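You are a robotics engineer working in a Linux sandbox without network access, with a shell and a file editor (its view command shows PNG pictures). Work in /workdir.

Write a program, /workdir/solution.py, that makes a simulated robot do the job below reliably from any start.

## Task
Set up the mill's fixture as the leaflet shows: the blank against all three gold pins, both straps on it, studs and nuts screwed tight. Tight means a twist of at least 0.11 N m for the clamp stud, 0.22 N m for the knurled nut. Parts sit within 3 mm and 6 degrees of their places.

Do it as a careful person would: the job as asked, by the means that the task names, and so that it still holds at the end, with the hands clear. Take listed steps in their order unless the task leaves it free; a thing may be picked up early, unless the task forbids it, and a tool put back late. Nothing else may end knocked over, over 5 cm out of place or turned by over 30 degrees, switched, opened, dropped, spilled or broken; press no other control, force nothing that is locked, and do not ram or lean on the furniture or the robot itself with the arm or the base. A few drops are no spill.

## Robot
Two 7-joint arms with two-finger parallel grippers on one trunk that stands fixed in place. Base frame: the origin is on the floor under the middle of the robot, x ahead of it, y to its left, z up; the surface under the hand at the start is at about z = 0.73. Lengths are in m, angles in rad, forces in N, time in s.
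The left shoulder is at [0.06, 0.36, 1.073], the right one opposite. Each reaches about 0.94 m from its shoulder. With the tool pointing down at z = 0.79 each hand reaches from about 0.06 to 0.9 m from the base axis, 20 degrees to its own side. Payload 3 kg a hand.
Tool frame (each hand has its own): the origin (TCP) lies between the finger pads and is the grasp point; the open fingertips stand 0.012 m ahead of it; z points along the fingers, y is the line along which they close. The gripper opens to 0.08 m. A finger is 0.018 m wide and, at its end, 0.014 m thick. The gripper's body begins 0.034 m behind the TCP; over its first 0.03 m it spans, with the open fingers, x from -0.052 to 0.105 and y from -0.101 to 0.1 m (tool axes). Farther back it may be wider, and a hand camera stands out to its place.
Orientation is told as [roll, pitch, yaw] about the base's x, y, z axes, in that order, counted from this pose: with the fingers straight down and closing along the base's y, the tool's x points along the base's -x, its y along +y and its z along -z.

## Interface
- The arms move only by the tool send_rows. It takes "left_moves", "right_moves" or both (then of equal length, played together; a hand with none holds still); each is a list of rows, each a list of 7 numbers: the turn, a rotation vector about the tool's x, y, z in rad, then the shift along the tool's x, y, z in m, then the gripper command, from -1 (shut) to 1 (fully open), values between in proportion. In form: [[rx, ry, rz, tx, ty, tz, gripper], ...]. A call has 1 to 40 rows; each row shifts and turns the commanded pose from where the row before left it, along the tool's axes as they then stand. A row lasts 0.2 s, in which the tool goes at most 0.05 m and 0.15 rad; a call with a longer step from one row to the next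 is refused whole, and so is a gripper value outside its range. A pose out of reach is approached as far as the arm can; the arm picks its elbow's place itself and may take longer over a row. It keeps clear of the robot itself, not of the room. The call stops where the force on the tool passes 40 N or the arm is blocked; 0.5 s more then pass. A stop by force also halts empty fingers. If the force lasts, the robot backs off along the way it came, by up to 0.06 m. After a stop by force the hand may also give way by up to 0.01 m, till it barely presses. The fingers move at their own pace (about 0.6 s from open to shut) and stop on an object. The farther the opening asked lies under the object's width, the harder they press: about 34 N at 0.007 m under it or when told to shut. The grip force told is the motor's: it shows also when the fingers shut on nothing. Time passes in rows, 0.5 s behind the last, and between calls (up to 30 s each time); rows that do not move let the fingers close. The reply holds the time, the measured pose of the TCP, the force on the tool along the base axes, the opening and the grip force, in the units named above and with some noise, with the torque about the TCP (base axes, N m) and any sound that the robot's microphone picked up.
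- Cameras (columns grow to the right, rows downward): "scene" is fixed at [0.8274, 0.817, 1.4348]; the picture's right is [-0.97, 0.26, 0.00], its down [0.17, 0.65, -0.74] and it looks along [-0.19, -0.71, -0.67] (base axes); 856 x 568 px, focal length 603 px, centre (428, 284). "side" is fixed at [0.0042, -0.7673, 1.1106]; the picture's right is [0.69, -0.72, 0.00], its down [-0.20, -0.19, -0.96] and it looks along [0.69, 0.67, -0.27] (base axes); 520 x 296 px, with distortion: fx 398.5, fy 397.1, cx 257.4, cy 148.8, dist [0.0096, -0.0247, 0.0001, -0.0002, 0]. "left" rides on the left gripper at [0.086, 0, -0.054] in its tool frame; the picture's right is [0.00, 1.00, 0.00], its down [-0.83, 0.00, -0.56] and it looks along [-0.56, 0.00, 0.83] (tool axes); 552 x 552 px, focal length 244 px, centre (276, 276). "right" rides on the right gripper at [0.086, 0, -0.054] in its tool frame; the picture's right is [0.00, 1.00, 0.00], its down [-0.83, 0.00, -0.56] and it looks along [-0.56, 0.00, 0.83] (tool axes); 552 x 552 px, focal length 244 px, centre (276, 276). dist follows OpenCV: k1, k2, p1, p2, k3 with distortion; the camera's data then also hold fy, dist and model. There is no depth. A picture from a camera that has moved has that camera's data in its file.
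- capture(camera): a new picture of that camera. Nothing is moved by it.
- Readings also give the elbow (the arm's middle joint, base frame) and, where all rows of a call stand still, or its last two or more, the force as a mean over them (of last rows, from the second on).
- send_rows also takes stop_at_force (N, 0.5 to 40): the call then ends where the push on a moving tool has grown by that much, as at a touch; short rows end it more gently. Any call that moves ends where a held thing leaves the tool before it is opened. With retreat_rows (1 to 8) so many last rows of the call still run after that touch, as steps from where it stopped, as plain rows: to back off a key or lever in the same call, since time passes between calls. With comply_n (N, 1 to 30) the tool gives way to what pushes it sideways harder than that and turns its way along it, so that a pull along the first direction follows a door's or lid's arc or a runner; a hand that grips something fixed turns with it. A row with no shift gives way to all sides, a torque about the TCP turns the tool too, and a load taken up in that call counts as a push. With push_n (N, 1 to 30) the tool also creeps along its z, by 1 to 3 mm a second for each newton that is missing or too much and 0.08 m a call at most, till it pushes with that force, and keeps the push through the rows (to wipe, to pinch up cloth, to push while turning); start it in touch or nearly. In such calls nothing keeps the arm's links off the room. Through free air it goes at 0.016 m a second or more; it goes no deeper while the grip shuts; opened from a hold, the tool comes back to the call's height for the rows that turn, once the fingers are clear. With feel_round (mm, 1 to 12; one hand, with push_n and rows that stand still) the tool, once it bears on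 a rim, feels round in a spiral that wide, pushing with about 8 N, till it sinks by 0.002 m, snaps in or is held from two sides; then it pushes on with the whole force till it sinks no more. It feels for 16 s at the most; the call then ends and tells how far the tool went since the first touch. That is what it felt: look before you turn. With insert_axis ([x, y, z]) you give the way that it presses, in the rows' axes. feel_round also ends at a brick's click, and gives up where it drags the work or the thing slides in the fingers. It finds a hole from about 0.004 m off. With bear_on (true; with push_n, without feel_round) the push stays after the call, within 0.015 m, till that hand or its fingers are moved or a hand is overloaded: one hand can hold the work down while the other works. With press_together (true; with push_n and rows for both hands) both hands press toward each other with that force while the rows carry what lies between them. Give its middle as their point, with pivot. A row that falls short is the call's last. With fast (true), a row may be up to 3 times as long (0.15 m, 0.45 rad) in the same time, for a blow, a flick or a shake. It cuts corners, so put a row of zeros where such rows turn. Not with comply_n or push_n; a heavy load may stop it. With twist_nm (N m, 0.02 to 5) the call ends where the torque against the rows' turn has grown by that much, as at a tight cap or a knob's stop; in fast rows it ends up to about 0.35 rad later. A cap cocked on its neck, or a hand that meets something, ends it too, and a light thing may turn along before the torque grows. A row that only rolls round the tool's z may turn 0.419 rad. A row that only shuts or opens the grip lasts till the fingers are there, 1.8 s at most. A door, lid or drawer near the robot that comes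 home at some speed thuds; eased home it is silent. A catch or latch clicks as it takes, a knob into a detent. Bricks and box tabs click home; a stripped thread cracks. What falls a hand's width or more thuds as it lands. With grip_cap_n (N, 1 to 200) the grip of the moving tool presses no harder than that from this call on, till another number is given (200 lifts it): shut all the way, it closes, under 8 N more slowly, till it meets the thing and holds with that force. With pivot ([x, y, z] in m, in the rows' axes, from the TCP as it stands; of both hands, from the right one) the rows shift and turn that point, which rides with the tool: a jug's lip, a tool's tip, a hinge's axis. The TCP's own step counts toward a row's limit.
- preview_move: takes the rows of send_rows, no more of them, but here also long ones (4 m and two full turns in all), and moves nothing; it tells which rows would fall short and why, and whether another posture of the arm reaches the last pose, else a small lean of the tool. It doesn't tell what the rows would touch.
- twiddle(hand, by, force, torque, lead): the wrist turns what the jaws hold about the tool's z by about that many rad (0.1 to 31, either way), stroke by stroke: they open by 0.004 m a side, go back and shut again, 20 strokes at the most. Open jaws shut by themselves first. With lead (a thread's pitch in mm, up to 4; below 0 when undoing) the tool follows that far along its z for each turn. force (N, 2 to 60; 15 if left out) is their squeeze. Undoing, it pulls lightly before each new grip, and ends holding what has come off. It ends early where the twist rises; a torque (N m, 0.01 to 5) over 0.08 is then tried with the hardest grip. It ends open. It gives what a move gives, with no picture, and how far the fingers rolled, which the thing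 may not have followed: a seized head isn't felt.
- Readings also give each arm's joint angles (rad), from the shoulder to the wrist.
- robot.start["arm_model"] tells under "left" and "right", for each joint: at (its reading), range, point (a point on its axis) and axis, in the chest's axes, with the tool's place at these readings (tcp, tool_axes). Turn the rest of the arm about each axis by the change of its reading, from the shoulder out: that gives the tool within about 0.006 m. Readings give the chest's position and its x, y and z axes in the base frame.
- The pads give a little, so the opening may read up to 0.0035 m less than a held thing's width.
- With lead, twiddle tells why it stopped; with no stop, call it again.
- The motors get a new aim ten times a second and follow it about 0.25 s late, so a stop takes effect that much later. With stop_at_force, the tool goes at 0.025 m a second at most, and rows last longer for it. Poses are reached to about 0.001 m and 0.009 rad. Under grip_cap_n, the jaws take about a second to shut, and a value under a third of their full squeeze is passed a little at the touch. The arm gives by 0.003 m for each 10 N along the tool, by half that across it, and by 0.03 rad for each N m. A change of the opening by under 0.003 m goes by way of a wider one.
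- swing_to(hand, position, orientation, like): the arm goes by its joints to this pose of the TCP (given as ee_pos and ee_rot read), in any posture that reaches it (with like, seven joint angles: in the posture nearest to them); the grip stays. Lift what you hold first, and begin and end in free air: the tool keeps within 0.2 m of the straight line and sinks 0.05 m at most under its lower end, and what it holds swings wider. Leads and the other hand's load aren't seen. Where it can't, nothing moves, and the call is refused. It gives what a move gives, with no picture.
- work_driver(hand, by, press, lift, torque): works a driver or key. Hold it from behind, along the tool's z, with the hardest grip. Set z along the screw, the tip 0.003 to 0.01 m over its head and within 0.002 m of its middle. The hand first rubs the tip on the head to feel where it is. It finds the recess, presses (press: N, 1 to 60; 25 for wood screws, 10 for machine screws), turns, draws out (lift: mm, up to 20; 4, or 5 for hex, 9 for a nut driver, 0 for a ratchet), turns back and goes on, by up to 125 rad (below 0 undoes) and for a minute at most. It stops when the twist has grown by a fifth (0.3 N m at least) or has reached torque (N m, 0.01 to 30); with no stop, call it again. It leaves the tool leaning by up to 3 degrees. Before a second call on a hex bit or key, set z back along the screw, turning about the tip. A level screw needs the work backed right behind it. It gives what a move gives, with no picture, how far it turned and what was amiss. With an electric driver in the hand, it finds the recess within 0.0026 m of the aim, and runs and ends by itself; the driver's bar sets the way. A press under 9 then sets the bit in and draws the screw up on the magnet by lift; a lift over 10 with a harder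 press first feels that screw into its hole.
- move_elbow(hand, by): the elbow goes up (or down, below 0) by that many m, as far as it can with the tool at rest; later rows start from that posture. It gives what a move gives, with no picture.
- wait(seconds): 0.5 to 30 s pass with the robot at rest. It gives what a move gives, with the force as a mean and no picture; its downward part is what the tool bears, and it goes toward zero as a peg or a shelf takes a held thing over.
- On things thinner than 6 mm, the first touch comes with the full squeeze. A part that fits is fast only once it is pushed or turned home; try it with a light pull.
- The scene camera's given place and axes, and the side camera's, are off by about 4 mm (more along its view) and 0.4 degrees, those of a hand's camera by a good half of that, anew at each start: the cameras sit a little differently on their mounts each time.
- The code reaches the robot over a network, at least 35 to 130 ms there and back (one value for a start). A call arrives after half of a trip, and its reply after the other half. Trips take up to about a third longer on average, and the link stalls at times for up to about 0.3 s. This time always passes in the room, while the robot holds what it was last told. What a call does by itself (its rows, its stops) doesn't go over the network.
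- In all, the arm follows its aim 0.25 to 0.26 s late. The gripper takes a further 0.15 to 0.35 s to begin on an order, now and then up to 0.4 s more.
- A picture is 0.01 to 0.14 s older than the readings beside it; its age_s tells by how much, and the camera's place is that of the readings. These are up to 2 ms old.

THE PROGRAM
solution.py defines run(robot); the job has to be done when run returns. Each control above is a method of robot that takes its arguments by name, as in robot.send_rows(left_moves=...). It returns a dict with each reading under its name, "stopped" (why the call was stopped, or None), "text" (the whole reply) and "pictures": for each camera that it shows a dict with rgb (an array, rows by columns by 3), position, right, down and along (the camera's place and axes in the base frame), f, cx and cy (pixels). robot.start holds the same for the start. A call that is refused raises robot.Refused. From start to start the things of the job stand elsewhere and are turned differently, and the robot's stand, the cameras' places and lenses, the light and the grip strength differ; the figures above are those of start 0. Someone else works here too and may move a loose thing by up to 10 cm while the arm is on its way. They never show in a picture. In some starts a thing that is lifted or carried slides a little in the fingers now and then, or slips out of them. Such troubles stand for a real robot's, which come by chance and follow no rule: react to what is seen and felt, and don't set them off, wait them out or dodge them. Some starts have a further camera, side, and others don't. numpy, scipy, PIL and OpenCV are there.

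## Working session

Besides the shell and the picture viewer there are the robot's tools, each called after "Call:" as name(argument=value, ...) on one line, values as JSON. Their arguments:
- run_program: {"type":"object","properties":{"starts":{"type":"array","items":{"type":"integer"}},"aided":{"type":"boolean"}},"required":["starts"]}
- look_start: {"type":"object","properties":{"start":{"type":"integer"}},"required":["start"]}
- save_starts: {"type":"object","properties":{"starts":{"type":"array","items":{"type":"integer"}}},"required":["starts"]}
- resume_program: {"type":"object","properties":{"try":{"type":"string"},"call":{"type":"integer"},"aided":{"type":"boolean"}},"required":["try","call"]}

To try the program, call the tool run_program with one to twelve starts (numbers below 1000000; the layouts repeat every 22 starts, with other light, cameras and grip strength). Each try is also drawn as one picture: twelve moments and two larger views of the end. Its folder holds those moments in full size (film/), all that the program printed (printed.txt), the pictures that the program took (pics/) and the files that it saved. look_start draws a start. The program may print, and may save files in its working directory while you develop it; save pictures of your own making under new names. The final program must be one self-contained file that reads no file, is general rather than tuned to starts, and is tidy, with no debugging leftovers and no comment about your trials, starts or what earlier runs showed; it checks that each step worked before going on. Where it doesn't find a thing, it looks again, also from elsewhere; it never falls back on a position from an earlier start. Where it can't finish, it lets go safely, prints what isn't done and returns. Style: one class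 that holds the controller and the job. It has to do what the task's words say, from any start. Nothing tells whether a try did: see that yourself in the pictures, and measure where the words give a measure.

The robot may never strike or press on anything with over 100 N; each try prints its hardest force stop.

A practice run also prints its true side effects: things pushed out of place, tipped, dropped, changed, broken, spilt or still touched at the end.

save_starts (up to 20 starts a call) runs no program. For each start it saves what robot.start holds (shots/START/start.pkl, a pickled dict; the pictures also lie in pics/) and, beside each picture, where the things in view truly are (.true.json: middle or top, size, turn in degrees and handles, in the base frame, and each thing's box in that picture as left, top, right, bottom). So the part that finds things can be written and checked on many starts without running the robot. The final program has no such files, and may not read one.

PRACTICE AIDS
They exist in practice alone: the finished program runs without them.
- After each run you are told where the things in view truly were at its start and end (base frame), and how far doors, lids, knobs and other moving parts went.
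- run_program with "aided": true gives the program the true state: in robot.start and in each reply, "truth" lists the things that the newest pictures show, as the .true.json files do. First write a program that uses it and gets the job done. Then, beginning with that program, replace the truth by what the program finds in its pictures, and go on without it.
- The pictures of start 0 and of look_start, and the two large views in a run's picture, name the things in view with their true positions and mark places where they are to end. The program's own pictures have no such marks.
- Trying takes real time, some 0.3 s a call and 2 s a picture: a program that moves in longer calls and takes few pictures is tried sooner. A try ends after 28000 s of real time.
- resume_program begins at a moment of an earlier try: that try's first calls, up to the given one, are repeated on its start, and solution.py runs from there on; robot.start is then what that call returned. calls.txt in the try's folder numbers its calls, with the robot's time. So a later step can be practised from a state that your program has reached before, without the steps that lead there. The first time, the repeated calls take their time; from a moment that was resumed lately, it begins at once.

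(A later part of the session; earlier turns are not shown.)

```bash
cd /workdir && W=200 tmp/L 019_start2 "MOVE button" | grep -v -E "^[0-9]+ [0-9.]+ (down|lifted|search)" | head -90
```

```text
171 389.6 MOVE button left final risk 0.93 grasp 0.38 18 [ 0. 0. 29.5] tilts [0. 0.] from [579.48 225.38 730.42] to [678.86 128.61 778.42] shift [-1.5 2.6 0. ]
173 394.8 hover button score 0.79 moved [-0.12 0.03 -0. ] 0.12
176 399.1 gripped 16.80 18 [1.2, 0.5, -0.2] 23.10
181 406.6 held button edges 0.25 0.33 shift [0.42 0.01 0.65] turn 0.07 w 16.80
184 409.8 touch -0.41 [-0.34 0.11] [-4.8, 1.9, 9.2]
187 414.1 placed button 1 edges [ 0.23 0.09 -0. ] off [0.31 0.06 0.33] 0.00
193 426.8 placed button 3 edges [0.86 0.78 0.14] off [0.45 0.11 0.27] 0.00
193 426.8 MOVE button left final risk 0.53 grasp 0.38 18 [ 0. 0. 29.] tilts [0. 0.] from [783.73 384.14 730.42] to [664.92 33. 778.42] shift [0. 0. 0.]
195 431.9 hover button score 0.00 moved [-0.83 -0.01 -0. ] 0.83
201 443.6 inspect button [783.73 384.13 743.42] 0.04 -> 0 None strays []
207 456.7 inspect button [783.73 384.13 743.42] 0.16 -> 0.64 [733.54 312.76 739.22] tilt 90 strays []
213 469.7 inspect button [733.54 312.76 739.22] 0.04 -> 0.64 [733.84 312.88 739.16] tilt 90 strays []
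213 469.7 MOVE button right final risk 0.49 grasp 0.38 18 [ 0. 0. 29.] tilts [0. 0.] from [551.94 175.74 730.42] to [664.92 33. 778.42] shift [0. 0. 0.]
216 481.2 hover button score 0.74 moved [-1.1 1.03 -0. ] 1.51
219 485.5 gripped 16.70 18 [-0.6, 0.6, 0.2] 23.30
222 491.2 held button edges 0.25 0.36 shift [-0.45 0. -0.51] turn 0.12 w 16.70
225 494.3 touch 0.06 [ 0.47 -0.85] [-1.5, -4.1, 10.0]
228 498.7 placed button 1 edges [0.87 0.41 0.13] off [-0.32 0.13 0.16] -0.00
228 498.7 DRAG button ('left', np.float64(-0.9070351832158989), 22, array([25., 0., 0.]))
231 510.0 hover button score 0.70 moved [ 0.37 -0.08 0. ] 0.41
234 515.1 gripped 10.90 22 [0.8, 0.3, 0.3] 11.10
243 531.1 inspect button [759.44 310.69 739.57] 0.04 -> 0.75 [755.31 308.66 739.16] tilt 90 strays []
243 531.1 DRAG button ('left', np.float64(-1.7252237175765206), 18, array([ 9.57, 23.1 , 0. ]))
245 539.2 hover button score 0.82 moved [ 0.53 0.18 -0. ] 0.58
248 543.7 gripped 17.30 18 [-0.7, -0.3, -0.6] 10.90
257 559.5 inspect button [765.71 332. 741.26] 0.04 -> 0.73 [765.33 331.93 739.16] tilt 90 strays []
257 559.5 DRAG button ('left', np.float64(-1.725560060381873), 18, array([ 0., 25., 0.]))
259 566.2 hover button score 0.80 moved [ 0.43 0.12 -0. ] 0.48
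262 570.9 gripped 17.10 18 [-0.8, 0.0, -0.4] 11.70
271 586.7 inspect button [765.66 357.06 739.96] 0.04 -> 0.75 [765.46 356.38 739.19] tilt 90 strays []
271 586.7 DRAG button ('left', np.float64(-1.7278479811411902), 18, array([ -0., -25., 0.]))
273 593.7 hover button score 0.81 moved [ 0.38 0.16 -0. ] 0.42
276 598.4 gripped 17.10 18 [-0.1, -0.2, -0.3] 11.10
285 614.1 inspect button [765.04 330.97 740.39] 0.04 -> 0.73 [764.77 330.73 739.2 ] tilt 90 strays []
285 614.1 DRAG button ('left', np.float64(-1.738575177848361), 18, array([ 0., 25., 0.]))
287 621.0 hover button score 0.81 moved [ 0.38 0.3 -0. ] 0.53
290 625.5 gripped 17.50 18 [0.1, -0.4, 3.3] 10.80
299 641.2 inspect button [765.52 355.91 739.6 ] 0.04 -> 0.75 [764.73 355.59 739.17] tilt 90 strays []
299 641.2 DRAG button ('left', np.float64(-1.7319865878861158), 18, array([ -0., -25., 0.]))
301 648.0 hover button score 0.81 moved [ 0.43 0.23 -0. ] 0.50
304 652.5 gripped 17.10 18 [-0.5, -0.7, 1.1] 10.60
313 668.4 inspect button [764.93 331.16 740.37] 0.04 -> 0.74 [764.59 330.92 739.18] tilt 90 strays []
313 668.4 DRAG button ('left', np.float64(-1.7494766226467746), 18, array([ 0., 25., 0.]))
315 675.3 hover button score 0.81 moved [ 0.26 0.08 -0. ] 0.28
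318 680.0 gripped 17.50 18 [0.0, -0.5, 0.9] 11.00
327 696.0 inspect button [764.51 355.73 740.68] 0.04 -> 0.72 [764.62 355.55 739.22] tilt 90 strays []
327 696.0 DRAG button ('left', np.float64(-1.7365696764379859), 18, array([ -0., -25., 0.]))
329 703.2 hover button score 0.80 moved [ 0.44 0.36 -0. ] 0.57
332 707.7 gripped 17.40 18 [0.5, -0.4, -0.6] 11.40
341 723.6 inspect button [765.1 331.27 740.22] 0.04 -> 0.75 [764.2 331.73 739.21] tilt 90 strays []
341 723.6 DRAG button ('left', np.float64(-1.7484736791884545), 18, array([ 0., 25., 0.]))
343 731.0 hover button score 0.80 moved [ 0.49 0.15 -0. ] 0.63
346 735.5 gripped 17.20 18 [-0.1, 0.6, 0.3] 11.10
355 751.3 inspect button [764.5 357.52 740.91] 0.04 -> 0.73 [763.85 357.19 739.22] tilt 90 strays []
355 751.3 DRAG button ('left', np.float64(-1.7528626107846548), 18, array([ -0., -25., 0.]))
357 759.1 hover button score 0.81 moved [ 0.49 0.16 -0. ] 0.63
360 763.8 gripped 17.00 18 [0.7, -0.4, 0.1] 11.00
369 779.6 inspect button [764.13 332.43 739.82] 0.04 -> 0.72 [763.89 332.37 739.22] tilt 90 strays []
369 779.6 DRAG button ('left', np.float64(-1.7574117963790448), 18, array([ 0., 25., 0.]))
371 787.5 hover button score 0.79 moved [ 0.19 0.23 -0. ] 0.34
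374 792.0 gripped 17.30 18 [-0.3, 0.6, -0.7] 10.80
383 807.8 inspect button [764.71 357.2 739.52] 0.04 -> 0.73 [764.89 357.73 739.22] tilt 90 strays []
383 807.8 DRAG button ('left', np.float64(-1.7345593775836567), 18, array([ -0., -25., 0.]))
385 815.3 hover button score 0.80 moved [ 0.5 0.28 -0. ] 0.65
388 819.8 gripped 17.30 18 [0.2, 0.1, -0.2] 11.20
397 835.6 inspect button [765.74 333.08 740.12] 0.04 -> 0.75 [765.34 332.54 739.15] tilt 90 strays []
397 835.6 DRAG button ('left', np.float64(-1.7342167500430246), 18, array([ 0., 25., 0.]))
399 842.4 hover button score 0.80 moved [ 0.23 0.07 -0. ] 0.32
402 846.9 gripped 17.00 18 [-0.1, -0.1, 0.5] 10.40
411 862.9 inspect button [765.66 356.87 740.65] 0.04 -> 0.75 [765.52 357.41 739.21] tilt 90 strays []
411 862.9 DRAG button ('left', np.float64(-1.717524205435545), 18, array([ -0., -25., 0.]))
413 870.1 hover button score 0.80 moved [ 0.4 0.11 -0. ] 0.43
416 874.6 gripped 17.20 18 [-0.2, 0.1, 0.7] 11.20
425 890.4 inspect button [765.74 332.75 740.61] 0.04 -> 0.75 [764.55 333.93 739.17] tilt 90 strays []
425 890.4 DRAG button ('left', np.float64(-1.7426928077415331), 18, array([ 0., 25., 0.]))
427 897.4 hover button score 0.80 moved [ 0.57 0.47 -0. ] 0.74
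430 901.8 gripped 17.20 18 [-0.1, -0.7, 0.0] 10.40
439 917.6 inspect button [764.68 359.65 740.37] 0.04 -> 0.72 [762.65 361.78 739.22] tilt 90 strays []
439 917.6 DRAG button ('left', np.float64(-1.7786100608057915), 18, array([ -0., -25., 0.]))
441 924.4 hover button score 0.81 moved [ 0.38 0.47 -0. ] 0.61
444 928.9 gripped 17.20 18 [0.3, 0.0, 0.2] 10.80
453 944.7 inspect button [763.02 336.7 740.22] 0.04 -> 0.73 [763.41 334.7 739.19] tilt 90 strays []
453 944.7 DRAG button ('left', np.float64(-1.763734917584296), 18, array([ 0., 25., 0.]))
455 951.7 hover button score 0.80 moved [ 0.29 0.09 -0. ] 0.31
458 956.4 gripped 17.30 18 [-0.4, 0.5, 0.7] 11.00
467 972.1 inspect button [762.89 358.48 739.89] 0.04 -> 0.75 [763.78 357.06 739.17] tilt 90 strays []
467 972.1 DRAG button ('left', np.float64(-1.750648600696536), 18, array([ -0., -25., 0.]))
469 978.9 hover button score 0.80 moved [ 0.31 0.18 -0. ] 0.39
472 983.3 gripped 17.20 18 [0.5, 0.7, -0.1] 11.30
481 999.4 inspect button [764.14 332.08 741.17] 0.04 -> 0.74 [761.61 335.53 739.22] tilt 90 strays []
```

```bash
cd /workdir && sed -n '/ 116 /,/ 121 /p' runs/019_start1/log.txt | cut -c1-700; echo; W=200 tmp/L 019_start3 "MOVE button" | grep -v -E "^[0-9]+ [0-9.]+ (down|lifted|search)" | head -30; echo; W=200 tmp/L 019_start0 "MOVE pin" | grep -v -E "^[0-9]+ [0-9.]+ (down|lifted|search)" | cut -c1-200 | head -70
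```

```text
 116  252.9   364   22 started pos [ 615.7 -213.3  857.3] q7 -3.20 F [-4.6, -1.9, 5.1] T [0.17, -0.1, 0.01] w 9.5 grip 41.80 None
 118  253.8   366   22    .. send_rows {'stop_at_force': 15} | stopped in row 2 (left hand): the force on the tool changed by as much as was asked; the commanded pose now lies on the row's line, as far along as the tool got
 119  255.0   367   22    .. send_rows {} | stops so far: 1, the hardest at 40 N stopped in row 3 (left hand): the force on the tool passed its limit at 40 N (the readings are from after the stop); the commanded pose is now the measured one
 119  256.2   367   22   travel left [ 615.39 -211.71  884.09] level 0.885 44 err [ -0.79  -0.09 -22.09] [  1.64   0.19 108.55] [ 0.53  1.21  0.61  0.81 -0.6   1.25 -3.2 ]
 119  256.2   367   22 SET DOWN stud [ 445.   -190.    730.24]
 120  256.2   368   22    .. send_rows {} | stops so far: 2, the hardest at 42 N stopped in row 3 (left hand): the force on the tool passed its limit at 42 N (the readings are from after the stop); the commanded pose is now the measured one
 120  257.5   368   22   travel left [ 444.78 -190.37  824.09] level 0.885 27 err [168.92 -20.13  40.51] [  -0.5     4.21 -243.82] [ 0.54  1.22  0.61  0.78 -0.59  1.29 -3.21]
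 120  257.5   368   22 LOST stud
 123  269.9   374   23   travel left [ 400.    500.   1050.24] level 0.911 37 err [-0.6   1.5  -1.54] [ 0.  -0.4  0. ] [-0.64 -0.55  0.24  2.66  0.15  1.02 -0.52]
 124  274.0   377   23   travel right [ 613.65 -202.49  944.31] level 0.867 17 err [-0.85  1.89 -0.61] [ 0.6  -0.2   0.27] [ 0.63  0.26 -0.36  2.1   0.13  0.8  -1.38]
 126  277.8   381   23   travel right [ 621.13 -208.26  944.31] level 0.867 15 err [ 0.67 -0.04  0.89] [ 0.46 -0.18  0.47] [ 0.79  0.29 -0.54  2.08  0.21  0.82 -0.15]
 128  281.6   384   23   travel right [ 617.58 -217.01  944.31] level 0.867 15 err [-0.08 -0.79  0.49] [ 0.03 -0.45  0.07] [ 0.98  0.32 -0.75  2.1   0.3   0.82  1.08]
 129  281.6   385   23 placed stud 3 edges [0.45 0.65 0.66] off [-0.08 -0.03  8.51] 0.00
 129  281.6   385   23 MOVE stud right final risk 0.01 grasp 0.01 10 [ 0.  0. 69.] tilts [0. 0.] from [ 614.93 -212.94  788.75] to [ 615.01 -212.91  780.24] shift [0. 0. 0.]
 130  287.4   388   23   travel right [ 614.93 -212.94  912.75] level 0.861 20 err [ 0.97 -0.66  1.25] [0.28 0.03 0.27] [ 0.67  0.32 -0.42  2.12  0.2   0.74 -0.75]
 131  287.4   390   23 hover stud score 0.63 moved [ 0.88  0.22 -0.  ] 0.91
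 133  290.7   391   23 down [-0.31  0.22 -0.05] [0.4, -0.7, 0.0]
 134  291.9   393   23 gripped 9.40 10 [-0.5, 0.1, -0.5] 42.30
 135  291.9   394   23    .. send_rows {'stop_at_force': 15} | stops so far: 2, the hardest at 42 N stopped in row 1 (right hand): the force on the tool changed by as much as was asked; the commanded pose now lies on the row's line, as far along as the tool got
 138  300.8   398   23   travel right [ 615.95 -200.57  929.37] level 0.861 11 err [-0.65  2.07  0.73] [-0.3   0.   -0.02] [ 0.6   0.28 -0.33  2.1   0.13  0.78 -1.36]
 140  304.6   400   23   travel right [ 627.56 -209.6   929.37] level 0.861 15 err [-1.96  0.3  -0.47] [-0.14 -0.24 -0.12] [ 0.76  0.33 -0.52  2.07  0.23  0.79 -0.15]
 142  308.3   403   23   travel right [ 621.95 -223.2   929.37] level 0.861 15 err [-0.55 -0.   -0.07] [-0.19 -0.46 -0.62] [ 0.95  0.36 -0.73  2.1   0.33  0.8   1.06]
 143  308.3   404   24 search stud [0.7]
 143  308.3   404   24 inspect stud [ 615.81 -212.72  830.75] 0.04 -> 0.70 [ 614.98 -213.53  832.24] tilt 0 strays []
 143  308.3   404   24 MOVE stud right final risk 0.01 grasp 0.01 10 [ 0.  0. 69.] tilts [0. 0.] from [ 614.98 -213.53  790.24] to [ 615.01 -212.91  780.24] shift [0. 0. 0.]
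 144  313.7   406   24   travel right [ 614.98 -213.53  914.24] level 0.862 19 err [-0.48 -1.07 -1.14] [-0.15  0.14 -0.43] [ 0.67  0.31 -0.42  2.12  0.18  0.74 -0.68]
 145  313.7   407   24 hover stud score 0.64 moved [ 0.47  0.36 -0.  ] 0.59
 147  317.1   409   24 down [ 1.35 -0.83 -0.54] [-0.3, 0.6, 0.1]
 148  318.3   410   24 gripped 9.30 10 [-4.3, 2.3, 0.6] 41.90
 149  318.3   411   24    .. send_rows {'stop_at_force': 15} | stops so far: 2, the hardest at 42 N stopped in row 1 (right hand): the force on the tool changed by as much as was asked; the commanded pose now lies on the row's line, as far along as the tool got
 152  327.0   416   24   travel right [ 615.6  -201.02  930.86] level 0.862 11 err [-0.6   1.32  0.44] [-0.31 -0.7   0.24] [ 0.58  0.28 -0.3   2.11  0.11  0.77 -1.35]
 154  330.8   419   24   travel right [ 627.2  -210.06  930.86] level 0.862 15 err [0.1  0.36 0.24] [-0.46 -0.23  0.34] [ 0.74  0.33 -0.49  2.06  0.21  0.79 -0.14]
 156  334.6   422   24   travel right [ 621.59 -223.66  930.86] level 0.862 15 err [0.21 1.06 0.14] [-0.34 -0.2   0.44] [ 0.93  0.35 -0.71  2.09  0.31  0.8   1.06]
 157  334.6   423   24 search stud [0.69]
 157  334.6   423   24 inspect stud [ 615.45 -213.17  832.24] 0.04 -> 0.69 [ 615.19 -213.47  832.24] tilt 0 strays []
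 157  334.6   423   24 MOVE stud right final risk 0.01 grasp 0.01 10 [ 0.  0. 69.] tilts [0. 0.] from [ 615.19 -213.47  790.24] to [ 615.01 -212.91  780.24] shift [0. 0. 0.]
 158  340.7   427   24   travel right [ 615.19 -213.47  914.24] level 0.862 22 err [-0.89 -0.13 -0.14] [ 0.04  0.09 -0.07] [ 0.59  0.3  -0.34  2.12  0.15  0.74 -1.02]
 159  340.7   429   25 hover stud score 0.65 moved [ 0.29  0.4  -0.  ] 0.49
 161  344.1   431   25 down [ 1.21 -0.23 -0.84] [-0.7, 0.0, -0.3]
 162  345.3   432   25 gripped 9.00 10 [-1.8, 1.1, 0.4] 42.10
 163  345.3   433   25    .. send_rows {'stop_at_force': 15} | stops so far: 2, the hardest at 42 N stopped in row 1 (right hand): the force on the tool changed by as much as was asked; the commanded pose now lies on the row's line, as far along as the tool got
 166  353.3   437   25   travel right [ 615.63 -200.92  930.86] level 0.862 8 err [-0.83 -0.68  0.14] [-0.2   0.2   0.52] [ 0.56  0.28 -0.29  2.1   0.11  0.78 -1.36]
 168  357.2   441   25   travel right [ 627.23 -209.96  930.86] level 0.862 15 err [ 0.77 -1.84  0.44] [ 0.53 -0.07  0.13] [ 0.72  0.33 -0.48  2.06  0.22  0.8  -0.15]
 170  361.0   444   25   travel right [ 621.63 -223.56  930.86] level 0.862 15 err [ 0.57 -0.94 -0.26] [-0.25  0.43  0.43] [ 0.91  0.35 -0.69  2.09  0.31  0.81  1.06]
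 171  361.0   446   25 search stud [0.71]
 171  361.0   446   25 inspect stud [ 615.49 -213.07  832.24] 0.04 -> 0.71 [ 615.29 -213.52  832.24] tilt 0 strays []
 171  361.0   446   26 DRAG stud ('right', np.float64(-2.625), 20, array([25.,  0.,  0.]))
 172  367.3   449   26   travel right [ 615.29 -213.52  901.24] level 0.862 21 err [0.31 0.22 0.86] [-0.1  -0.17 -0.02] [ 0.6   0.33 -0.34  2.13  0.17  0.71 -0.9 ]
 173  367.3   450   26 hover stud score 0.65 moved [-0.39 -0.39 -0.  ] 0.56
 175  370.6   452   26 down [1.   0.11 0.56] [0.8, -1.1, 0.8]
 176  372.4   454   26 gripped 18.80 20 [-1.9, 2.9, 0.4] 9.80
 177  372.4   455   26    .. send_rows {'stop_at_force': 10} | stops so far: 2, the hardest at 42 N stopped in row 3 (right hand): the force on the tool changed by as much as was asked; the commanded pose now lies on the row's line, as far along as the tool got
 180  380.6   459   26   travel right [ 615.91 -199.23  931.06] level 0.863 9 err [ 0.29 -1.07 -0.16] [ 0.    0.2  -0.15] [ 0.52  0.28 -0.24  2.1   0.1   0.78 -1.35]
 182  384.5   463   26   travel right [ 627.53 -208.24  931.06] level 0.862 15 err [ 0.27 -0.06  0.34] [-0.25  0.14  0.25] [ 0.68  0.32 -0.43  2.06  0.18  0.8  -0.12]
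 184  388.2   466   26   travel right [ 621.96 -221.85  931.06] level 0.862 15 err [-0.56 -0.05  0.34] [ 0.32 -0.16  0.05] [ 0.86  0.33 -0.64  2.1   0.28  0.79  1.09]
 185  388.2   467   26 search stud [0.71]
 185  388.2   467   26 inspect stud [ 615.79 -211.38  832.44] 0.04 -> 0.71 [ 615.11 -213.37  832.24] tilt 0 strays []
 185  388.2   467   26 MOVE stud right final risk 0.01 grasp 0.01 10 [ 0.  0. 69.] tilts [0. 0.] from [ 615.11 -213.37  790.24] to [ 615.01 -212.91  780.24] shift [0. 0. 0.]
 186  394.1   471   26   travel right [ 615.11 -213.37  914.24] level 0.862 20 err [-0.71 -0.53 -0.14] [0. 0. 0.] [ 0.6   0.3  -0.35  2.13  0.15  0.73 -0.78]
 187  394.1   472   26 hover stud score 0.65 moved [ 0.42  0.06 -0.  ] 0.42
 189  397.5   475   26 down [ 0.97 -1.39  0.16] [-0.4, 0.9, 0.3]
 190  398.7   476   26 gripped 9.20 10 [-5.2, 2.8, 1.1] 41.50
 191  398.7   478   26    .. send_rows {'stop_at_force': 15} | stops so far: 2, the hardest at 42 N stopped in row 1 (right hand): the force on the tool changed by as much as was asked; the commanded pose now lies on the row's line, as far along as the tool got
 194  407.6   483   27   travel right [ 615.68 -201.16  930.86] level 0.862 10 err [ 0.72 -0.04 -0.36] [-0.4   0.01 -0.13] [ 0.5   0.28 -0.23  2.1   0.08  0.77 -1.34]
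 196  411.4   487   27   travel right [ 627.27 -210.21  930.86] level 0.862 15 err [ 0.43 -0.09 -1.36] [ 0.19  0.05 -0.13] [ 0.66  0.32 -0.41  2.06  0.18  0.79 -0.12]
 198  415.1   490   27   travel right [ 621.66 -223.8   930.86] level 0.862 15 err [ 0.74 -0.2  -0.66] [ 0.18 -0.71 -0.03] [ 0.84  0.33 -0.62  2.1   0.27  0.78  1.09]
 199  415.1   492   27 search stud [0.72]
 199  415.1   492   27 inspect stud [ 615.53 -213.31  832.24] 0.04 -> 0.72 [ 615.19 -213.51  832.24] tilt 0 strays []
 199  415.1   492   27 MOVE stud right final risk 0.01 grasp 0.01 10 [ 0.  0. 69.] tilts [0. 0.] from [ 615.19 -213.51  790.24] to [ 615.01 -212.91  780.24] shift [0. 0. 0.]
 200  420.7   495   27   travel right [ 615.19 -213.51  914.24] level 0.862 20 err [ 0.31  0.51 -1.24] [-0.28 -0.05 -0.35] [ 0.58  0.31 -0.33  2.12  0.14  0.73 -0.8 ]
 201  420.7   496   27 hover stud score 0.65 moved [ 0.24  0.08 -0.  ] 0.25
 203  424.0   498   27 down [ 0.28 -0.16 -0.74] [-0.3, 0.2, -0.4]
 204  425.0   501   27 gripped 9.30 10 [-2.7, 1.8, 0.0] 41.40
 205  425.0   503   27    .. send_rows {'stop_at_force': 15} | stops so far: 2, the hardest at 42 N stopped in row 1 (right hand): the force on the tool changed by as much as was asked; the commanded pose now lies on the row's line, as far along as the tool got
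 208  433.4   507   27   travel right [ 615.58 -201.29  930.86] level 0.862 10 err [-0.58  0.79  0.24] [0.5  0.39 0.28] [ 0.48  0.27 -0.21  2.1   0.09  0.78 -1.34]
 210  437.2   511   27   travel right [ 627.17 -210.34  930.86] level 0.862 15 err [0.33 0.34 0.34] [ 0.18 -0.68 -0.12] [ 0.64  0.31 -0.4   2.07  0.17  0.78 -0.12]
 212  441.1   514   27   travel right [ 621.56 -223.93  930.86] level 0.862 15 err [ 0.04  0.93 -0.06] [ 0.29 -0.29  0.18] [ 0.82  0.32 -0.6   2.1   0.26  0.79  1.1 ]
 213  441.1   515   28 search stud [0.72]
 213  441.1   515   28 inspect stud [ 615.42 -213.44  832.24] 0.04 -> 0.72 [ 615.19 -213.36  832.24] tilt 0 strays []
 213  441.1   515   28 MOVE stud right final risk 0.01 grasp 0.01 10 [ 0.  0. 69.] tilts [0. 0.] from [ 615.19 -213.36  790.24] to [ 615.01 -212.91  780.24] shift [0. 0. 0.]
 214  446.9   519   28   travel right [ 615.19 -213.36  914.24] level 0.862 20 err [-0.29 -0.44  0.86] [-0.17  0.11  0.06] [ 0.52  0.29 -0.26  2.12  0.11  0.74 -0.79]
 215  446.9   520   28 hover stud score 0.66 moved [ 0.22  0.16 -0.  ] 0.27
 217  450.3   522   28 down [0.19 0.   1.06] [-0.6, -0.2, 0.4]
 218  451.5   523   28 gripped 9.10 10 [-2.0, 0.8, 0.3] 41.80
 219  451.5   524   28    .. send_rows {'stop_at_force': 15} | stops so far: 2, the hardest at 42 N stopped in row 1 (right hand): the force on the tool changed by as much as was asked; the commanded pose now lies on the row's line, as far along as the tool got
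 222  459.9   528   28   travel right [ 615.55 -201.05  930.86] level 0.862 10 err [ 0.55  0.65 -0.96] [-0.   -0.1   0.04] [ 0.46  0.28 -0.19  2.1   0.07  0.77 -1.33]
 224  463.7   531   28   travel right [ 627.15 -210.1   930.86] level 0.862 15 err [ 0.25 -0.   -0.66] [ 0.3  -0.34  0.14] [ 0.63  0.31 -0.38  2.07  0.16  0.79 -0.11]
 226  467.5   534   28   travel right [ 621.54 -223.69  930.86] level 0.862 15 err [ 0.26 -0.51 -0.86] [0.43 0.25 0.34] [ 0.77  0.32 -0.55  2.1   0.24  0.79  1.11]
 227  467.5   535   28 search stud [0.7]
 227  467.5   535   28 inspect stud [ 615.41 -213.2   832.24] 0.04 -> 0.70 [ 615.25 -213.47  832.24] tilt 0 strays []
 227  467.5   536   29 DRAG stud ('right', np.float64(-2.625), 20, array([25.,  0.,  0.]))
 228  473.8   539   29   travel right [ 615.25 -213.47  901.24] level 0.862 21 err [-0.75 -0.73 -0.14] [-0.07  0.27 -0.02] [ 0.48  0.32 -0.23  2.13  0.11  0.71 -0.87]
 229  473.8   541   29 hover stud score 0.66 moved [0.35 0.6  0.  ] 0.69
 231  477.0   543   29 down [-0.4  -0.13 -1.24] [-0.4, 0.0, 0.5]
 232  478.7   545   29 gripped 19.10 20 [0.0, 0.2, 0.3] 10.90
 233  478.7   546   29    .. send_rows {'stop_at_force': 10} | stops so far: 2, the hardest at 42 N stopped in row 2 (right hand): the force on the tool changed by as much as was asked; the commanded pose now lies on the row's line, as far along as the tool got
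 236  487.0   552   29   travel right [ 615.82 -199.13  930.86] level 0.862 9 err [ 0.18 -0.57 -0.56] [-0.   -0.3  -0.27] [ 0.45  0.27 -0.17  2.1   0.06  0.77 -1.32]
 238  490.8   556   29   travel right [ 627.45 -208.13  930.86] level 0.862 15 err [ 0.05 -0.37 -1.46] [-0.08  0.29  0.23] [ 0.61  0.32 -0.36  2.06  0.15  0.79 -0.11]
 240  494.6   560   29   travel right [ 621.88 -221.74  930.86] level 0.862 15 err [-0.68 -0.76  0.24] [ 0.43 -0.33 -0.17] [ 0.76  0.31 -0.53  2.1   0.22  0.78  1.13]
 241  494.6   561   29 search stud [0.71]
 241  494.6   561   29 inspect stud [ 615.71 -211.28  832.24] 0.04 -> 0.71 [ 615.1  -213.53  832.24] tilt 0 strays []
 241  494.6   562   29 MOVE stud right final risk 0.01 grasp 0.01 10 [ 0.  0. 69.] tilts [0. 0.] from [ 615.1  -213.53  790.24] to [ 615.01 -212.91  780.24] shift [0. 0. 0.]
 242  500.2   565   29   travel right [ 615.1  -213.53  914.24] level 0.862 20 err [ 0.3  -0.67 -0.34] [ 0.28  0.02 -0.39] [ 0.51  0.3  -0.26  2.12  0.12  0.73 -0.68]
 243  500.2   567   29 hover stud score 0.63 moved [ 0.12  0.35 -0.  ] 0.37
 245  503.4   570   29 down [ 0.78  0.17 -0.84] [0.2, -0.1, 0.1]
 246  504.6   571   29 gripped 9.10 10 [-1.3, 1.6, -0.2] 41.70
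 247  504.6   573   29    .. send_rows {'stop_at_force': 15} | stops so far: 2, the hardest at 42 N stopped in row 1 (right hand): the force on the tool changed by as much as was asked; the commanded pose now lies on the row's line, as far along as the tool got
 250  513.5   579   29   travel right [ 615.37 -201.02  930.86] level 0.862 11 err [-0.67  0.12  0.64] [-0.2   0.    0.33] [ 0.41  0.27 -0.13  2.1   0.05  0.77 -1.32]
 252  517.3   583   29   travel right [ 626.97 -210.07  930.86] level 0.862 15 err [ 0.33 -0.63  0.34] [-0.29 -0.08 -0.07] [ 0.57  0.3  -0.33  2.07  0.13  0.79 -0.09]
 254  521.1   587   30   travel right [ 621.36 -223.66  930.86] level 0.862 15 err [-0.06 -0.64  0.04] [-0.35 -0.2   0.13] [ 0.71  0.3  -0.49  2.1   0.2   0.78  1.15]
 255  521.1   589   30 search stud [0.71]
 255  521.1   589   30 inspect stud [ 615.22 -213.17  832.24] 0.04 -> 0.71 [ 615.34 -213.42  832.24] tilt 0 strays []
< truncated lines 113-135 >
...   645   32 DRAG stud ('right', np.float64(-2.625), 20, array([25.,  0.,  0.]))
 284  581.3   649   32   travel right [ 615.21 -213.38  901.24] level 0.862 21 err [ 0.79 -0.12 -0.04] [-0.46 -0.2  -0.52] [ 0.41  0.32 -0.16  2.13  0.07  0.7  -0.83]
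 285  581.3   651   32 hover stud score 0.64 moved [ 0.19  0.05 -0.  ] 0.20
 287  584.6   653   32 down [ 0.6  -0.67  1.06] [-0.3, -0.8, 0.5]
 288  586.2   656   32 gripped 18.80 20 [-4.0, 3.2, 0.4] 10.20
 289  586.2   657   32    .. send_rows {'stop_at_force': 10} | stops so far: 2, the hardest at 42 N stopped in row 3 (right hand): the force on the tool changed by as much as was asked; the commanded pose now lies on the row's line, as far along as the tool got
 292  594.3   662   32   travel right [ 615.87 -199.3   929.76] level 0.861 9 err [-0.77 -0.2  -0.76] [-0.01 -0.5  -0.83] [ 0.34  0.27 -0.06  2.11  0.02  0.76 -1.28]
 294  598.0   666   32   travel right [ 627.5  -208.31  929.76] level 0.861 15 err [-0.1  -0.29 -0.66] [-0.09 -0.44 -0.34] [ 0.46  0.3  -0.21  2.07  0.08  0.78 -0.05]
 296  601.8   670   32   travel right [ 621.92 -221.92  929.76] level 0.861 15 err [-0.12  0.22 -0.76] [-0.16 -0.32 -0.13] [ 0.65  0.3  -0.42  2.1   0.17  0.77  1.17]
 297  601.8   671   32 search stud [0.7]
 297  601.8   671   32 inspect stud [ 615.76 -211.45  831.14] 0.04 -> 0.70 [ 615.16 -213.35  832.24] tilt 0 strays []
 297  601.8   671   32 MOVE stud right final risk 0.01 grasp 0.01 10 [ 0.  0. 69.] tilts [0. 0.] from [ 615.16 -213.35  790.24] to [ 615.01 -212.91  780.24] shift [0. 0. 0.]
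 298  607.4   675   32   travel right [ 615.16 -213.35  914.24] level 0.862 20 err [-0.66 -0.05 -0.24] [-0.13 -0.15  0.62] [ 0.39  0.29 -0.13  2.13  0.05  0.73 -0.64]
 299  607.4   676   32 hover stud score 0.67 moved [ 0.17 -0.19 -0.  ] 0.25
 301  610.7   678   32 down [ 0.37 -0.46  0.16] [0.3, 0.4, 0.3]
 302  611.9   679   32 gripped 9.10 10 [-3.1, 2.5, 0.3] 42.30
 303  611.9   681   32    .. send_rows {'stop_at_force': 15} | stops so far: 2, the hardest at 42 N stopped in row 1 (right hand): the force on the tool changed by as much as was asked; the commanded pose now lies on the row's line, as far along as the tool got
 306  620.8   687   32   travel right [ 615.48 -201.39  930.86] level 0.862 11 err [-0.08  0.79 -0.06] [-0.2 -0.3 -0.1] [ 0.33  0.27 -0.05  2.1   0.01  0.77 -1.29]
 308  624.6   691   33   travel right [ 627.08 -210.44  930.86] level 0.862 15 err [ 0.02 -0.86 -0.26] [-0.19 -0.05  0.4 ] [ 0.45  0.29 -0.2   2.07  0.08  0.78 -0.06]
 310  628.4   694   33   travel right [ 621.46 -224.03  930.86] level 0.862 15 err [ 0.54 -0.57 -0.26] [-0.12 -0.19 -0.  ] [ 0.63  0.29 -0.4   2.1   0.16  0.78  1.17]
 311  628.4   696   33 search stud [0.72]
 311  628.4   696   33 inspect stud [ 615.33 -213.54  832.24] 0.04 -> 0.72 [ 615.25 -213.48  832.24] tilt 0 strays []
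 311  628.4   696   33 MOVE stud right final risk 0.01 grasp 0.01 10 [ 0.  0. 69.] tilts [0. 0.] from [ 615.25 -213.48  790.24] to [ 615.01 -212.91  780.24] shift [0. 0. 0.]
 312  633.7   699   33   travel right [ 615.25 -213.48  914.24] level 0.862 19 err [-0.05  0.18 -0.04] [-0.28 -0.01 -0.24] [ 0.38  0.29 -0.12  2.12  0.05  0.73 -0.59]
 313  633.7   700   33 hover stud score 0.66 moved [ 0.32  0.33 -0.  ] 0.46
 315  637.1   702   33 down [-0.07 -0.95 -0.04] [0.3, 0.8, -0.1]
 316  638.3   703   33 gripped 9.30 10 [-2.2, 1.1, -0.3] 42.60
 317  638.3   705   33    .. send_rows {'stop_at_force': 15} | stops so far: 2, the hardest at 42 N stopped in row 1 (right hand): the force on the tool changed by as much as was asked; the commanded pose now lies on the row's line, as far along as the tool got
 320  646.9   709   33   travel right [ 615.72 -201.    930.86] level 0.862 11 err [0.58 1.1  0.94] [0.   0.   0.54] [ 0.31  0.27 -0.04  2.1   0.01  0.78 -1.29]
 322  650.7   712   33   travel right [ 627.31 -210.04  930.86] level 0.862 15 err [ 0.39 -0.36  0.74] [ 0.24 -0.14 -0.06] [ 0.44  0.29 -0.18  2.07  0.08  0.78 -0.06]
 324  654.4   716   33   travel right [ 621.7  -223.64  930.86] level 0.862 15 err [-0.2   0.94  1.04] [ 0.    0.   -0.06] [ 0.62  0.29 -0.39  2.1   0.16  0.78  1.18]
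 325  654.4   717   33 search stud [0.71]
 325  654.4   717   33 inspect stud [ 615.57 -213.15  832.24] 0.04 -> 0.71 [ 615.23 -213.5   832.24] tilt 0 strays []
 325  654.4   717   33 MOVE stud right final risk 0.01 grasp 0.01 10 [ 0.  0. 69.] tilts [0. 0.] from [ 615.23 -213.5   790.24] to [ 615.01 -212.91  780.24] shift [0. 0. 0.]
 326  660.2   721   33   travel right [ 615.23 -213.5   914.24] level 0.862 20 err [0.37 0.5  0.86] [-0.41 -0.19 -0.05] [ 0.36  0.29 -0.11  2.12  0.04  0.73 -0.67]
 327  660.2   722   33 hover stud score 0.61 moved [ 0.1   0.12 -0.  ] 0.16
 329  663.5   724   33 down [0.57 0.48 0.86] [0.1, 0.1, 0.6]
 330  664.6   725   33 gripped 9.50 10 [-0.8, 1.0, -0.1] 42.00
 331  664.6   727   33    .. send_rows {'stop_at_force': 15} | stops so far: 2, the hardest at 42 N stopped in row 1 (right hand): the force on the tool changed by as much as was asked; the commanded pose now lies on the row's line, as far along as the tool got
 334  673.2   731   33   travel right [ 615.48 -201.23  930.86] level 0.862 10 err [ 0.52 -1.17  1.24] [ 0.7  -0.01  0.37] [ 0.27  0.27  0.01  2.1   0.01  0.77 -1.29]
 336  676.9   735   33   travel right [ 627.08 -210.27  930.86] level 0.862 15 err [ 1.12 -0.43  0.84] [ 0.05 -0.19  0.17] [ 0.4   0.29 -0.14  2.07  0.06  0.78 -0.04]
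 338  680.7   738   34   travel right [ 621.47 -223.87  930.86] level 0.862 15 err [-0.57  0.17 -0.36] [-0.02 -0.36 -0.03] [ 0.54  0.28 -0.3   2.11  0.12  0.77  1.2 ]
 339  680.7   739   34 search stud [0.7]
 339  680.7   739   34 inspect stud [ 615.33 -213.38  832.24] 0.04 -> 0.70 [ 615.17 -213.49  832.24] tilt 0 strays []
 339  680.7   740   34 DRAG stud ('right', np.float64(-2.625), 20, array([25.,  0.,  0.]))
 340  687.0   744   34   travel right [ 615.17 -213.49  901.24] level 0.862 21 err [ 0.03 -0.51  1.06] [ 0.22 -0.01  0.28] [ 0.29  0.31 -0.04  2.13  0.02  0.7  -0.81]
 341  687.0   746   34 hover stud score 0.66 moved [-0.4  -0.44 -0.  ] 0.59
 343  690.3   748   34 down [ 0.43 -1.17  0.96] [-0.1, -0.3, 0.0]
 344  692.5   750   34 gripped 9.20 20 [-2.9, 1.0, 2.8] 15.50
 345  692.5   752   34    .. send_rows {'stop_at_force': 10} | stops so far: 2, the hardest at 42 N stopped in row 2 (right hand): the force on the tool changed by as much as was asked; the commanded pose now lies on the row's line, as far along as the tool got
 348  700.6   756   34   travel right [ 614.67 -201.62  930.76] level 0.862 9 err [ 1.03  0.22 -0.76] [ 0.2 -0.  -0. ] [ 0.23  0.27  0.05  2.1  -0.02  0.77 -1.27]
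 350  704.4   760   34   travel right [ 626.26 -210.67  930.76] level 0.862 15 err [ 0.54  0.37 -0.06] [-0.27  0.24  0.2 ] [ 0.36  0.29 -0.1   2.07  0.04  0.79 -0.03]
 352  708.2   763   35   travel right [ 620.64 -224.26  930.76] level 0.862 15 err [ 0.66 -0.44 -0.26] [ 0.1  -0.17  0.2 ] [ 0.49  0.28 -0.26  2.11  0.1   0.77  1.21]
 353  708.2   764   35 search stud [0.7]
 353  708.2   764   35 inspect stud [ 614.51 -213.77  832.14] 0.04 -> 0.70 [ 615.25 -213.57  832.24] tilt 0 strays []
 353  708.2   764   35 TROUBLE a stud does not go into its place
 354  712.2   767   35   travel right [ 400.   -500.   1050.24] level 0.906 15 err [0.9  0.1  1.46] [ 0.2 -0.  -0.4] [ 0.22 -0.64 -0.58  2.63 -0.37  1.09 -0.08]

171 373.7 MOVE button left final risk 1.36 grasp 1.03 18 [-6.22 0. 28.89] tilts [10. 10.] from [621.64 191.6 730.72] to [664.73 -17.61 778.72] shift [0. 0. 0.]
173 380.1 hover button score 0.66 moved [ 0.07 0.51 -0. ] 0.52
176 384.4 gripped 16.70 18 [0.6, 0.9, -0.5] 39.20
179 389.9 held button edges 0.78 0.81 shift [-0.29 -0.01 0.18] turn 0.50 w 16.70
182 393.1 touch 0.23 [0.74 0.19] [-3.0, 1.1, 10.0]
185 397.4 placed button 1 edges [0.76 0.2 0.12] off [ 0.13 -0.16 -0.6 ] -0.00
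185 397.4 MOVE button right final risk 0.47 grasp 0.38 18 [ 0. 0. 29.5] tilts [0. 0.] from [521.38 145.93 730.72] to [678.78 77.99 778.72] shift [0. 0. 0.]
188 410.1 hover button score 0.85 moved [-0.41 0.33 0. ] 0.53
191 414.4 gripped 16.50 18 [0.2, 0.8, 0.3] 39.80
194 423.9 held button edges 0.41 0.60 shift [ 0.47 -0.02 0.58] turn 0.37 w 16.50
197 427.1 touch -0.79 [ 0.91 -0.35] [-0.6, 1.5, 8.6]
200 431.4 placed button 1 edges [0.79 0.43 0.32] off [-0.01 -0.08 0.13] 0.00
200 431.4 DRAG button ('left', np.float64(-2.160916920991821), 24, array([ 17.22, -41.57, 0. ]))
203 442.0 hover button score -0.00 moved [-1. -0.01 -0. ] 1.01
209 452.4 inspect button [740.03 384.02 739.47] 0.04 -> 0 None strays []
215 465.5 inspect button [740.03 384.02 739.47] 0.16 -> 0.71 [789.3 336.43 739.49] tilt 90 strays []
221 478.7 inspect button [789.3 336.43 739.49] 0.04 -> 0.76 [789.31 336.16 739.5 ] tilt 90 strays []
221 478.7 DRAG button ('left', np.float64(-2.063981134137717), 22, array([-31.82, 31.82, 0. ]))
223 483.2 hover button score 0.76 moved [-0. 0.02 -0. ] 0.04
226 488.2 gripped 17.50 22 [0.3, 0.9, 0.6] 11.40
235 507.9 inspect button [758.8 367.68 739.4 ] 0.04 -> 0.75 [759.48 368.84 739.49] tilt 90 strays []
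235 507.9 DRAG button ('left', np.float64(-2.0275003339287148), 18, array([ 0., 25., 0.]))
237 513.5 hover button score 0.78 moved [-0.21 0.08 -0. ] 0.22
240 518.2 gripped 17.30 18 [1.0, 0.6, -0.6] 10.60
249 537.1 inspect button [759.6 395.92 740.49] 0.04 -> 0.75 [759.81 395.49 739.52] tilt 90 strays []
249 537.1 DRAG button ('left', np.float64(-2.0456855905416234), 18, array([ -0., -45., 0.]))
251 542.5 hover button score 0.78 moved [ 0.06 0.13 -0. ] 0.19
254 547.1 gripped 17.20 18 [0.5, -0.7, 0.1] 11.20
263 566.9 inspect button [759.62 353.22 740.72] 0.04 -> 0.76 [760.24 352.86 739.52] tilt 90 strays []
263 566.9 DRAG button ('left', np.float64(-2.069907034851616), 18, array([-9.57, 23.1 , 0. ]))

208 448.7 MOVE pin left relay risk 6.82 grasp 1.30 16 [10.5 0. 19. ] tilts [2.22 0. ] from [581.89 380.41 738.03] to [ 530.95 -224. 738.03] shift [0. 0. 0.]
210 455.9 hover pin score 0.67 moved [-0.03 -0.34 0. ] 0.35
213 460.2 gripped 14.80 16 [0.2, 0.8, 0.5] 34.20
216 470.0 held pin edges 0.44 0.70 shift [-0.46 0.04 -0.91] turn 1.08 w 14.80
219 472.8 touch 1.04 [0.25 0.07] [0.1, -0.9, 0.8]
228 496.5 inspect pin [ 550. -235. 738.03] 0.04 -> 0.69 [ 550.02 -237.19 738.03] tilt 90 strays []
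228 496.5 MOVE pin right relay risk 3.52 grasp 1.36 16 [ 9.09 0. 30.92] tilts [30.01 60. ] from [ 531.01 -226.12 738.03] to [550. 132.5 730.23] shift [0. 0. 0.]
230 506.8 hover pin score 0.67 moved [-1.3 0.27 0. ] 1.36
233 511.1 gripped 14.90 16 [-0.4, -0.3, 0.6] 34.00
236 518.5 held pin edges 0.54 0.82 shift [0.54 0.01 0.54] turn 0.64 w 14.90
239 521.5 touch -0.31 [ 1.02 -0.35] [0.5, 0.5, 0.1]
241 525.4 MOVE pin right final risk 0.16 grasp 0.05 16 [ 0. 0. 32.33] tilts [0. 0.] from [622.53 167.54 730.23] to [748.7 0.08 778.23] shift [0. 0. 0.]
243 532.9 hover pin score 0.69 moved [0.63 0.16 0. ] 0.65
246 537.3 gripped 15.30 16 [-0.5, 0.6, -0.1] 34.20
249 542.5 held pin edges 0.75 0.81 shift [ 0.53 -0.01 -0.43] turn 1.06 w 15.30
252 546.1 touch 0.37 [-1.01 0.02] [-2.1, -0.6, 1.9]
255 550.0 placed pin 1 edges [0.85 0.47 0.22] off [-0.07 0. 0.01] -0.00
255 550.0 MOVE pin left final risk 0.27 grasp 0.02 16 [ 0. 0. 29.67] tilts [0. 0.] from [550. 132.5 730.23] to [748.8 60.08 778.23] shift [0. 0. 0.]
258 559.4 hover pin score 0.76 moved [ 0.11 -0.5 0. ] 0.51
261 563.8 gripped 15.20 16 [-0.6, -0.7, 0.2] 34.00
264 569.0 held pin edges 0.71 0.76 shift [ 0.52 -0.02 -0.01] turn 0.79 w 15.10
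267 572.3 touch -0.02 [-0.28 -0.01] [0.8, 2.7, 0.1]
270 576.2 placed pin 1 edges [0.79 0.43 0.17] off [-0.25 -0.31 -0.28] -0.00
270 576.2 MOVE pin left final risk 0.55 grasp 0.43 16 [ 1.82 0. 42.67] tilts [10. 10.] from [679.51 354.02 738.23] to [731.56 98.61 778.23] shift [0. 0. 0.]
272 580.4 hover pin score 0.83 moved [-0.24 0.29 -0. ] 0.37
275 584.9 gripped 15.00 16 [2.6, 1.2, 0.2] 33.70
278 590.9 held pin edges 0.54 0.62 shift [ 0.25 -0.01 -0.36] turn 1.13 w 15.00
281 594.2 touch -0.67 [0.05 0.29] [-1.6, -0.2, 11.5]
284 598.8 placed pin 1 edges [0.57 0.18 0.07] off [-0.03 -0.02 -0.37] 0.00
284 598.8 MOVE post right final risk 0.23 grasp 0.13 20 [ 0. 0. 46.25] tilts [0. 0.] from [605.4 -49.66 730.23] to [714.95 -96.86 778.23] shift [0. 0. 0.]
287 608.1 hover post score 0.68 moved [0.98 0.08 0. ] 0.98
290 612.4 gripped 19.50 20 [-0.2, 0.6, 0.5] 33.90
293 617.5 held post edges 0.67 0.74 shift [ 0.74 -0.06 -0.22] turn 0.97 w 19.50
296 621.1 touch 0.33 [-0.05 0.62] [0.1, -0.5, -0.3]
299 625.4 placed post 1 edges [0.81 0.73 0.31] off [ 0.09 -0.1 0.55] 0.00
299 625.4 MOVE post left final risk 0.23 grasp 0.13 20 [ 0. 0. 46.25] tilts [0. 0.] from [788.99 473.66 730.23] to [715.35 157.14 778.23] shift [0. 0. 0.]
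302 634.4 hover post score 0.87 moved [-0.81 0.02 0. ] 0.81
305 638.7 gripped 19.60 20 [0.0, 0.3, -0.4] 33.90
308 644.1 held post edges 0.57 0.62 shift [ 0.09 -0.04 -0.29] turn 0.55 w 19.60
311 647.3 touch 0.05 [0.31 0.15] [-2.4, 3.5, 9.5]
314 652.0 placed post 1 edges [0.8 0.53 0.3 ] off [-0.15 -0.09 0.56] -0.00
314 652.0 MOVE block right relay risk 4.84 grasp 1.24 42 [-0. -3. 27.46] tilts [30. 30.] from [ 866.85 -130.86 730.23] to [552.5 165. 730.23] shift [0. 0. 0.]
317 664.7 hover block score 0.76 moved [ 0.02 0.54 -0. ] 0.58
319 665.6 .. send_rows {'stop_at_force': 4} | the right forearm leant on something, up to 46 N hardest press of base, trunk or arm so far: 46 N stops so far: 1 stopped in row 3 (right hand): the arm w
327 684.0 inspect block [ 866.88 -130.32 746.23] 0.04 -> 0.76 [ 866.92 -130.2 746.23] tilt 0 strays []
327 684.0 MOVE block right relay risk 4.87 grasp 1.24 42 [-0. -3. 27.46] tilts [30. 30.] from [ 866.92 -130.2 730.23] to [552.5 165. 730.23] shift [0. 0. 0.]
329 694.7 hover block score 0.79 moved [-0.05 -0.39 -0. ] 0.47
331 695.6 .. send_rows {'stop_at_force': 4} | the right forearm leant on something, up to 45 N hardest press of base, trunk or arm so far: 46 N stops so far: 2 stopped in row 3 (right hand): the arm w
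339 713.9 inspect block [ 866.88 -130.59 746.23] 0.04 -> 0.74 [ 866.9 -130.06 746.23] tilt 0 strays []
339 713.9 MOVE block right relay risk 4.88 grasp 1.24 42 [-0. -3. 27.46] tilts [30. 30.] from [ 866.9 -130.06 730.23] to [552.5 165. 730.23] shift [0. 0. 0.]
341 724.4 hover block score 0.81 moved [-0.2 -0.24 -0. ] 0.43
343 725.4 .. send_rows {'stop_at_force': 4} | the right forearm leant on something, up to 44 N hardest press of base, trunk or arm so far: 46 N stops so far: 3 stopped in row 3 (right hand): the arm w
351 743.8 inspect block [ 866.7 -130.29 746.23] 0.04 -> 0.76 [ 866.88 -130.05 746.23] tilt 0 strays []
351 743.8 DRAG block ('right', np.float64(3.3028040828544), 48, array([ -0., -45., 0.]))
354 754.5 hover block score 0.69 moved [ 0.33 -0.23 -0. ] 0.55
357 761.9 gripped 0.20 48 [0.4, -0.8, -1.2] 10.20
365 778.5 inspect block [ 867.21 -130.28 746.23] 0.04 -> 0.64 [ 842.5 -125.44 741.23] tilt 90 strays []
365 778.5 DRAG block None
365 778.5 TROUBLE no grip takes a block to its place
```

```bash
cd /workdir && W=220 tmp/L 019_start18 "MOVE nut" | grep -v -E "^[0-9]+ [0-9.]+ (down|lifted|stroke)" | head -70
```

```text
412 816.0 MOVE nut right final risk 0.04 grasp 0.04 34 [ 0. 0. 18.] tilts [0. 0.] from [ 735.8 -338.68 731.05] to [615.42 172.93 852.05] shift [0. 0. 0.]
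414 823.0 hover nut score 0.73 moved [-0.07 0.18 0. ] 0.19
417 827.9 gripped 33.40 34 [-0.6, 1.0, -1.1] 31.20
421 839.0 held nut edges 0.63 0.75 shift [ 0.59 -0.01 0.19] turn 0.06 w 33.40
424 840.8 .. send_rows {'stop_at_force': 4} | stops so far: 1, the hardest at 40 N STOP
424 842.0 touch 10.71 [0.49 0.7 ] [-0.2, -2.4, 0.9]
425 850.3 started pos [614.4 174.3 877.9] q7 1.66 F [-3.9, -5.9, 5.8] T [0.0, 0.07, 0.01] w 32.8 grip 28.80 None
427 851.2 .. send_rows {'stop_at_force': 15} | stops so far: 1, the hardest at 40 N STOP
428 852.4 .. send_rows {} | stops so far: 2, the hardest at 40 N stopped in row 3 (right hand): the force on the tool passed its limit at 40 N (the readings are from after the stop); the commanded pose is now the measure
428 853.4 SET DOWN nut [455. 215. 731.05]
429 853.4 .. send_rows {} | stops so far: 2, the hardest at 40 N stopped in row 4 (right hand): the held thing left the tool; the commanded pose is now the measured one
429 854.8 LOST nut
438 875.8 placed nut 3 edges [0.78 0.73 0.71] off [ 0.28 -0.13 6.39] -0.00
444 888.9 placed blank 3 edges [0.45] off [-0.33 -0.29 -0. ] -0.07
444 888.9 gaps [-0.31 -0.24 -0.3 ]
444 888.9 gaps [-0.31 -0.24 -0.3 ]
444 888.9 placed strap 3 edges [0.45] off [ 0.58 1.4 -0. ] -0.48
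444 888.9 placed strap 3 edges [0.66] off [-0.52 0.69 -0. ] -0.53
444 888.9 MOVE nut right final risk 0.04 grasp 0.04 34 [ 0. 0. 18.] tilts [0. 0.] from [ 764.68 -229.5 731.05] to [615.17 -13.07 852.05] shift [0. 0. 0.]
447 900.7 hover nut score 0.77 moved [0.36 0.24 0. ] 0.44
450 905.7 gripped 33.50 34 [0.9, 0.4, -1.1] 31.20
453 914.3 held nut edges 0.47 0.69 shift [ 0.88 -0.01 0.15] turn 0.26 w 33.50
456 916.0 .. send_rows {'stop_at_force': 4} | stops so far: 2, the hardest at 40 N STOP
456 917.4 touch 8.45 [-0.54 -0.89] [-0.3, -0.4, -0.7]
457 925.3 started pos [615.9 -14.3 877.4] q7 2.05 F [-4.0, -0.6, 2.4] T [0.01, -0.04, 0.0] w 32.9 grip 30.60 None
458 925.3 .. send_rows {'stop_at_force': 8} | stops so far: 2, the hardest at 40 N STOP
493 1001.6 .. send_rows {'twist_nm': 0.09} | stops so far: 2, the hardest at 40 N STOP
498 1011.0 knurl pos [615.5 -12.2 870.3] q7 -2.98 F [0.1, 0.5, -0.2] T [-0.01, -0.01, 0.01] w 32.6 grip 31.00 None
499 1011.0 .. twiddle {'hand': 'right', 'by': 6, 'force': 30, 'torque': 0.34, 'lead': 1.5} | stops so far: 2, the hardest at 40 N fingers rolled: 0.838 strokes: 2 stopped: the twist at the wrist rose to the torque asked 
502 1031.2 placed nut 1 edges [0.72 0.05 0.25] off [ 0.24 -0.02 -0.37] -0.00
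508 1038.4 placed blank 3 edges [0.5] off [ 0.53 -0.51 -0. ] 0.22
508 1038.4 gaps [-1.02 -1.25 -0.15]
508 1038.4 gaps [-1.02 -1.25 -0.15]
508 1038.4 placed strap 3 edges [0.48] off [0.95 2.09 0. ] 0.37
512 1045.0 .. send_rows {} | stops so far: 3, the hardest at 40 N stopped in row 7 (right hand): the force on the tool passed its limit at 40 N (the readings are from after the stop) (hand on the other arm); the commande
515 1052.4 placed strap 3 edges [0.41] off [ 0.71 0.81 -0. ] -0.05
515 1052.4 placed strap 3 edges [0.5] off [-0.18 0.58 -0. ] -0.48
515 1052.4 MOVE nut right final risk 0.04 grasp 0.04 34 [ 0. 0. 18.] tilts [0. 0.] from [615.69 172.81 858.45] to [615.42 172.93 852.05] shift [0. 0. 0.]
524 1075.5 search nut []
524 1075.5 inspect nut [615.69 172.81 868.95] 0.04 -> 0 None strays []
530 1089.1 search nut []
530 1089.1 inspect nut [615.69 172.81 868.95] 0.16 -> 0 None strays []
555 1134.6 search nut [0.35, 0.3, 0.29, 0.28]
561 1154.9 search nut []
561 1154.9 inspect nut [ 473.05 -682.52 747.81] 0.04 -> 0 None strays []
586 1200.2 search nut [0.42, 0.4, 0.38]
593 1221.0 search nut []
593 1221.0 inspect nut [ 502.15 -620.45 748.15] 0.04 -> 0 None strays []
593 1221.0 TROUBLE a nut cannot be found
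```

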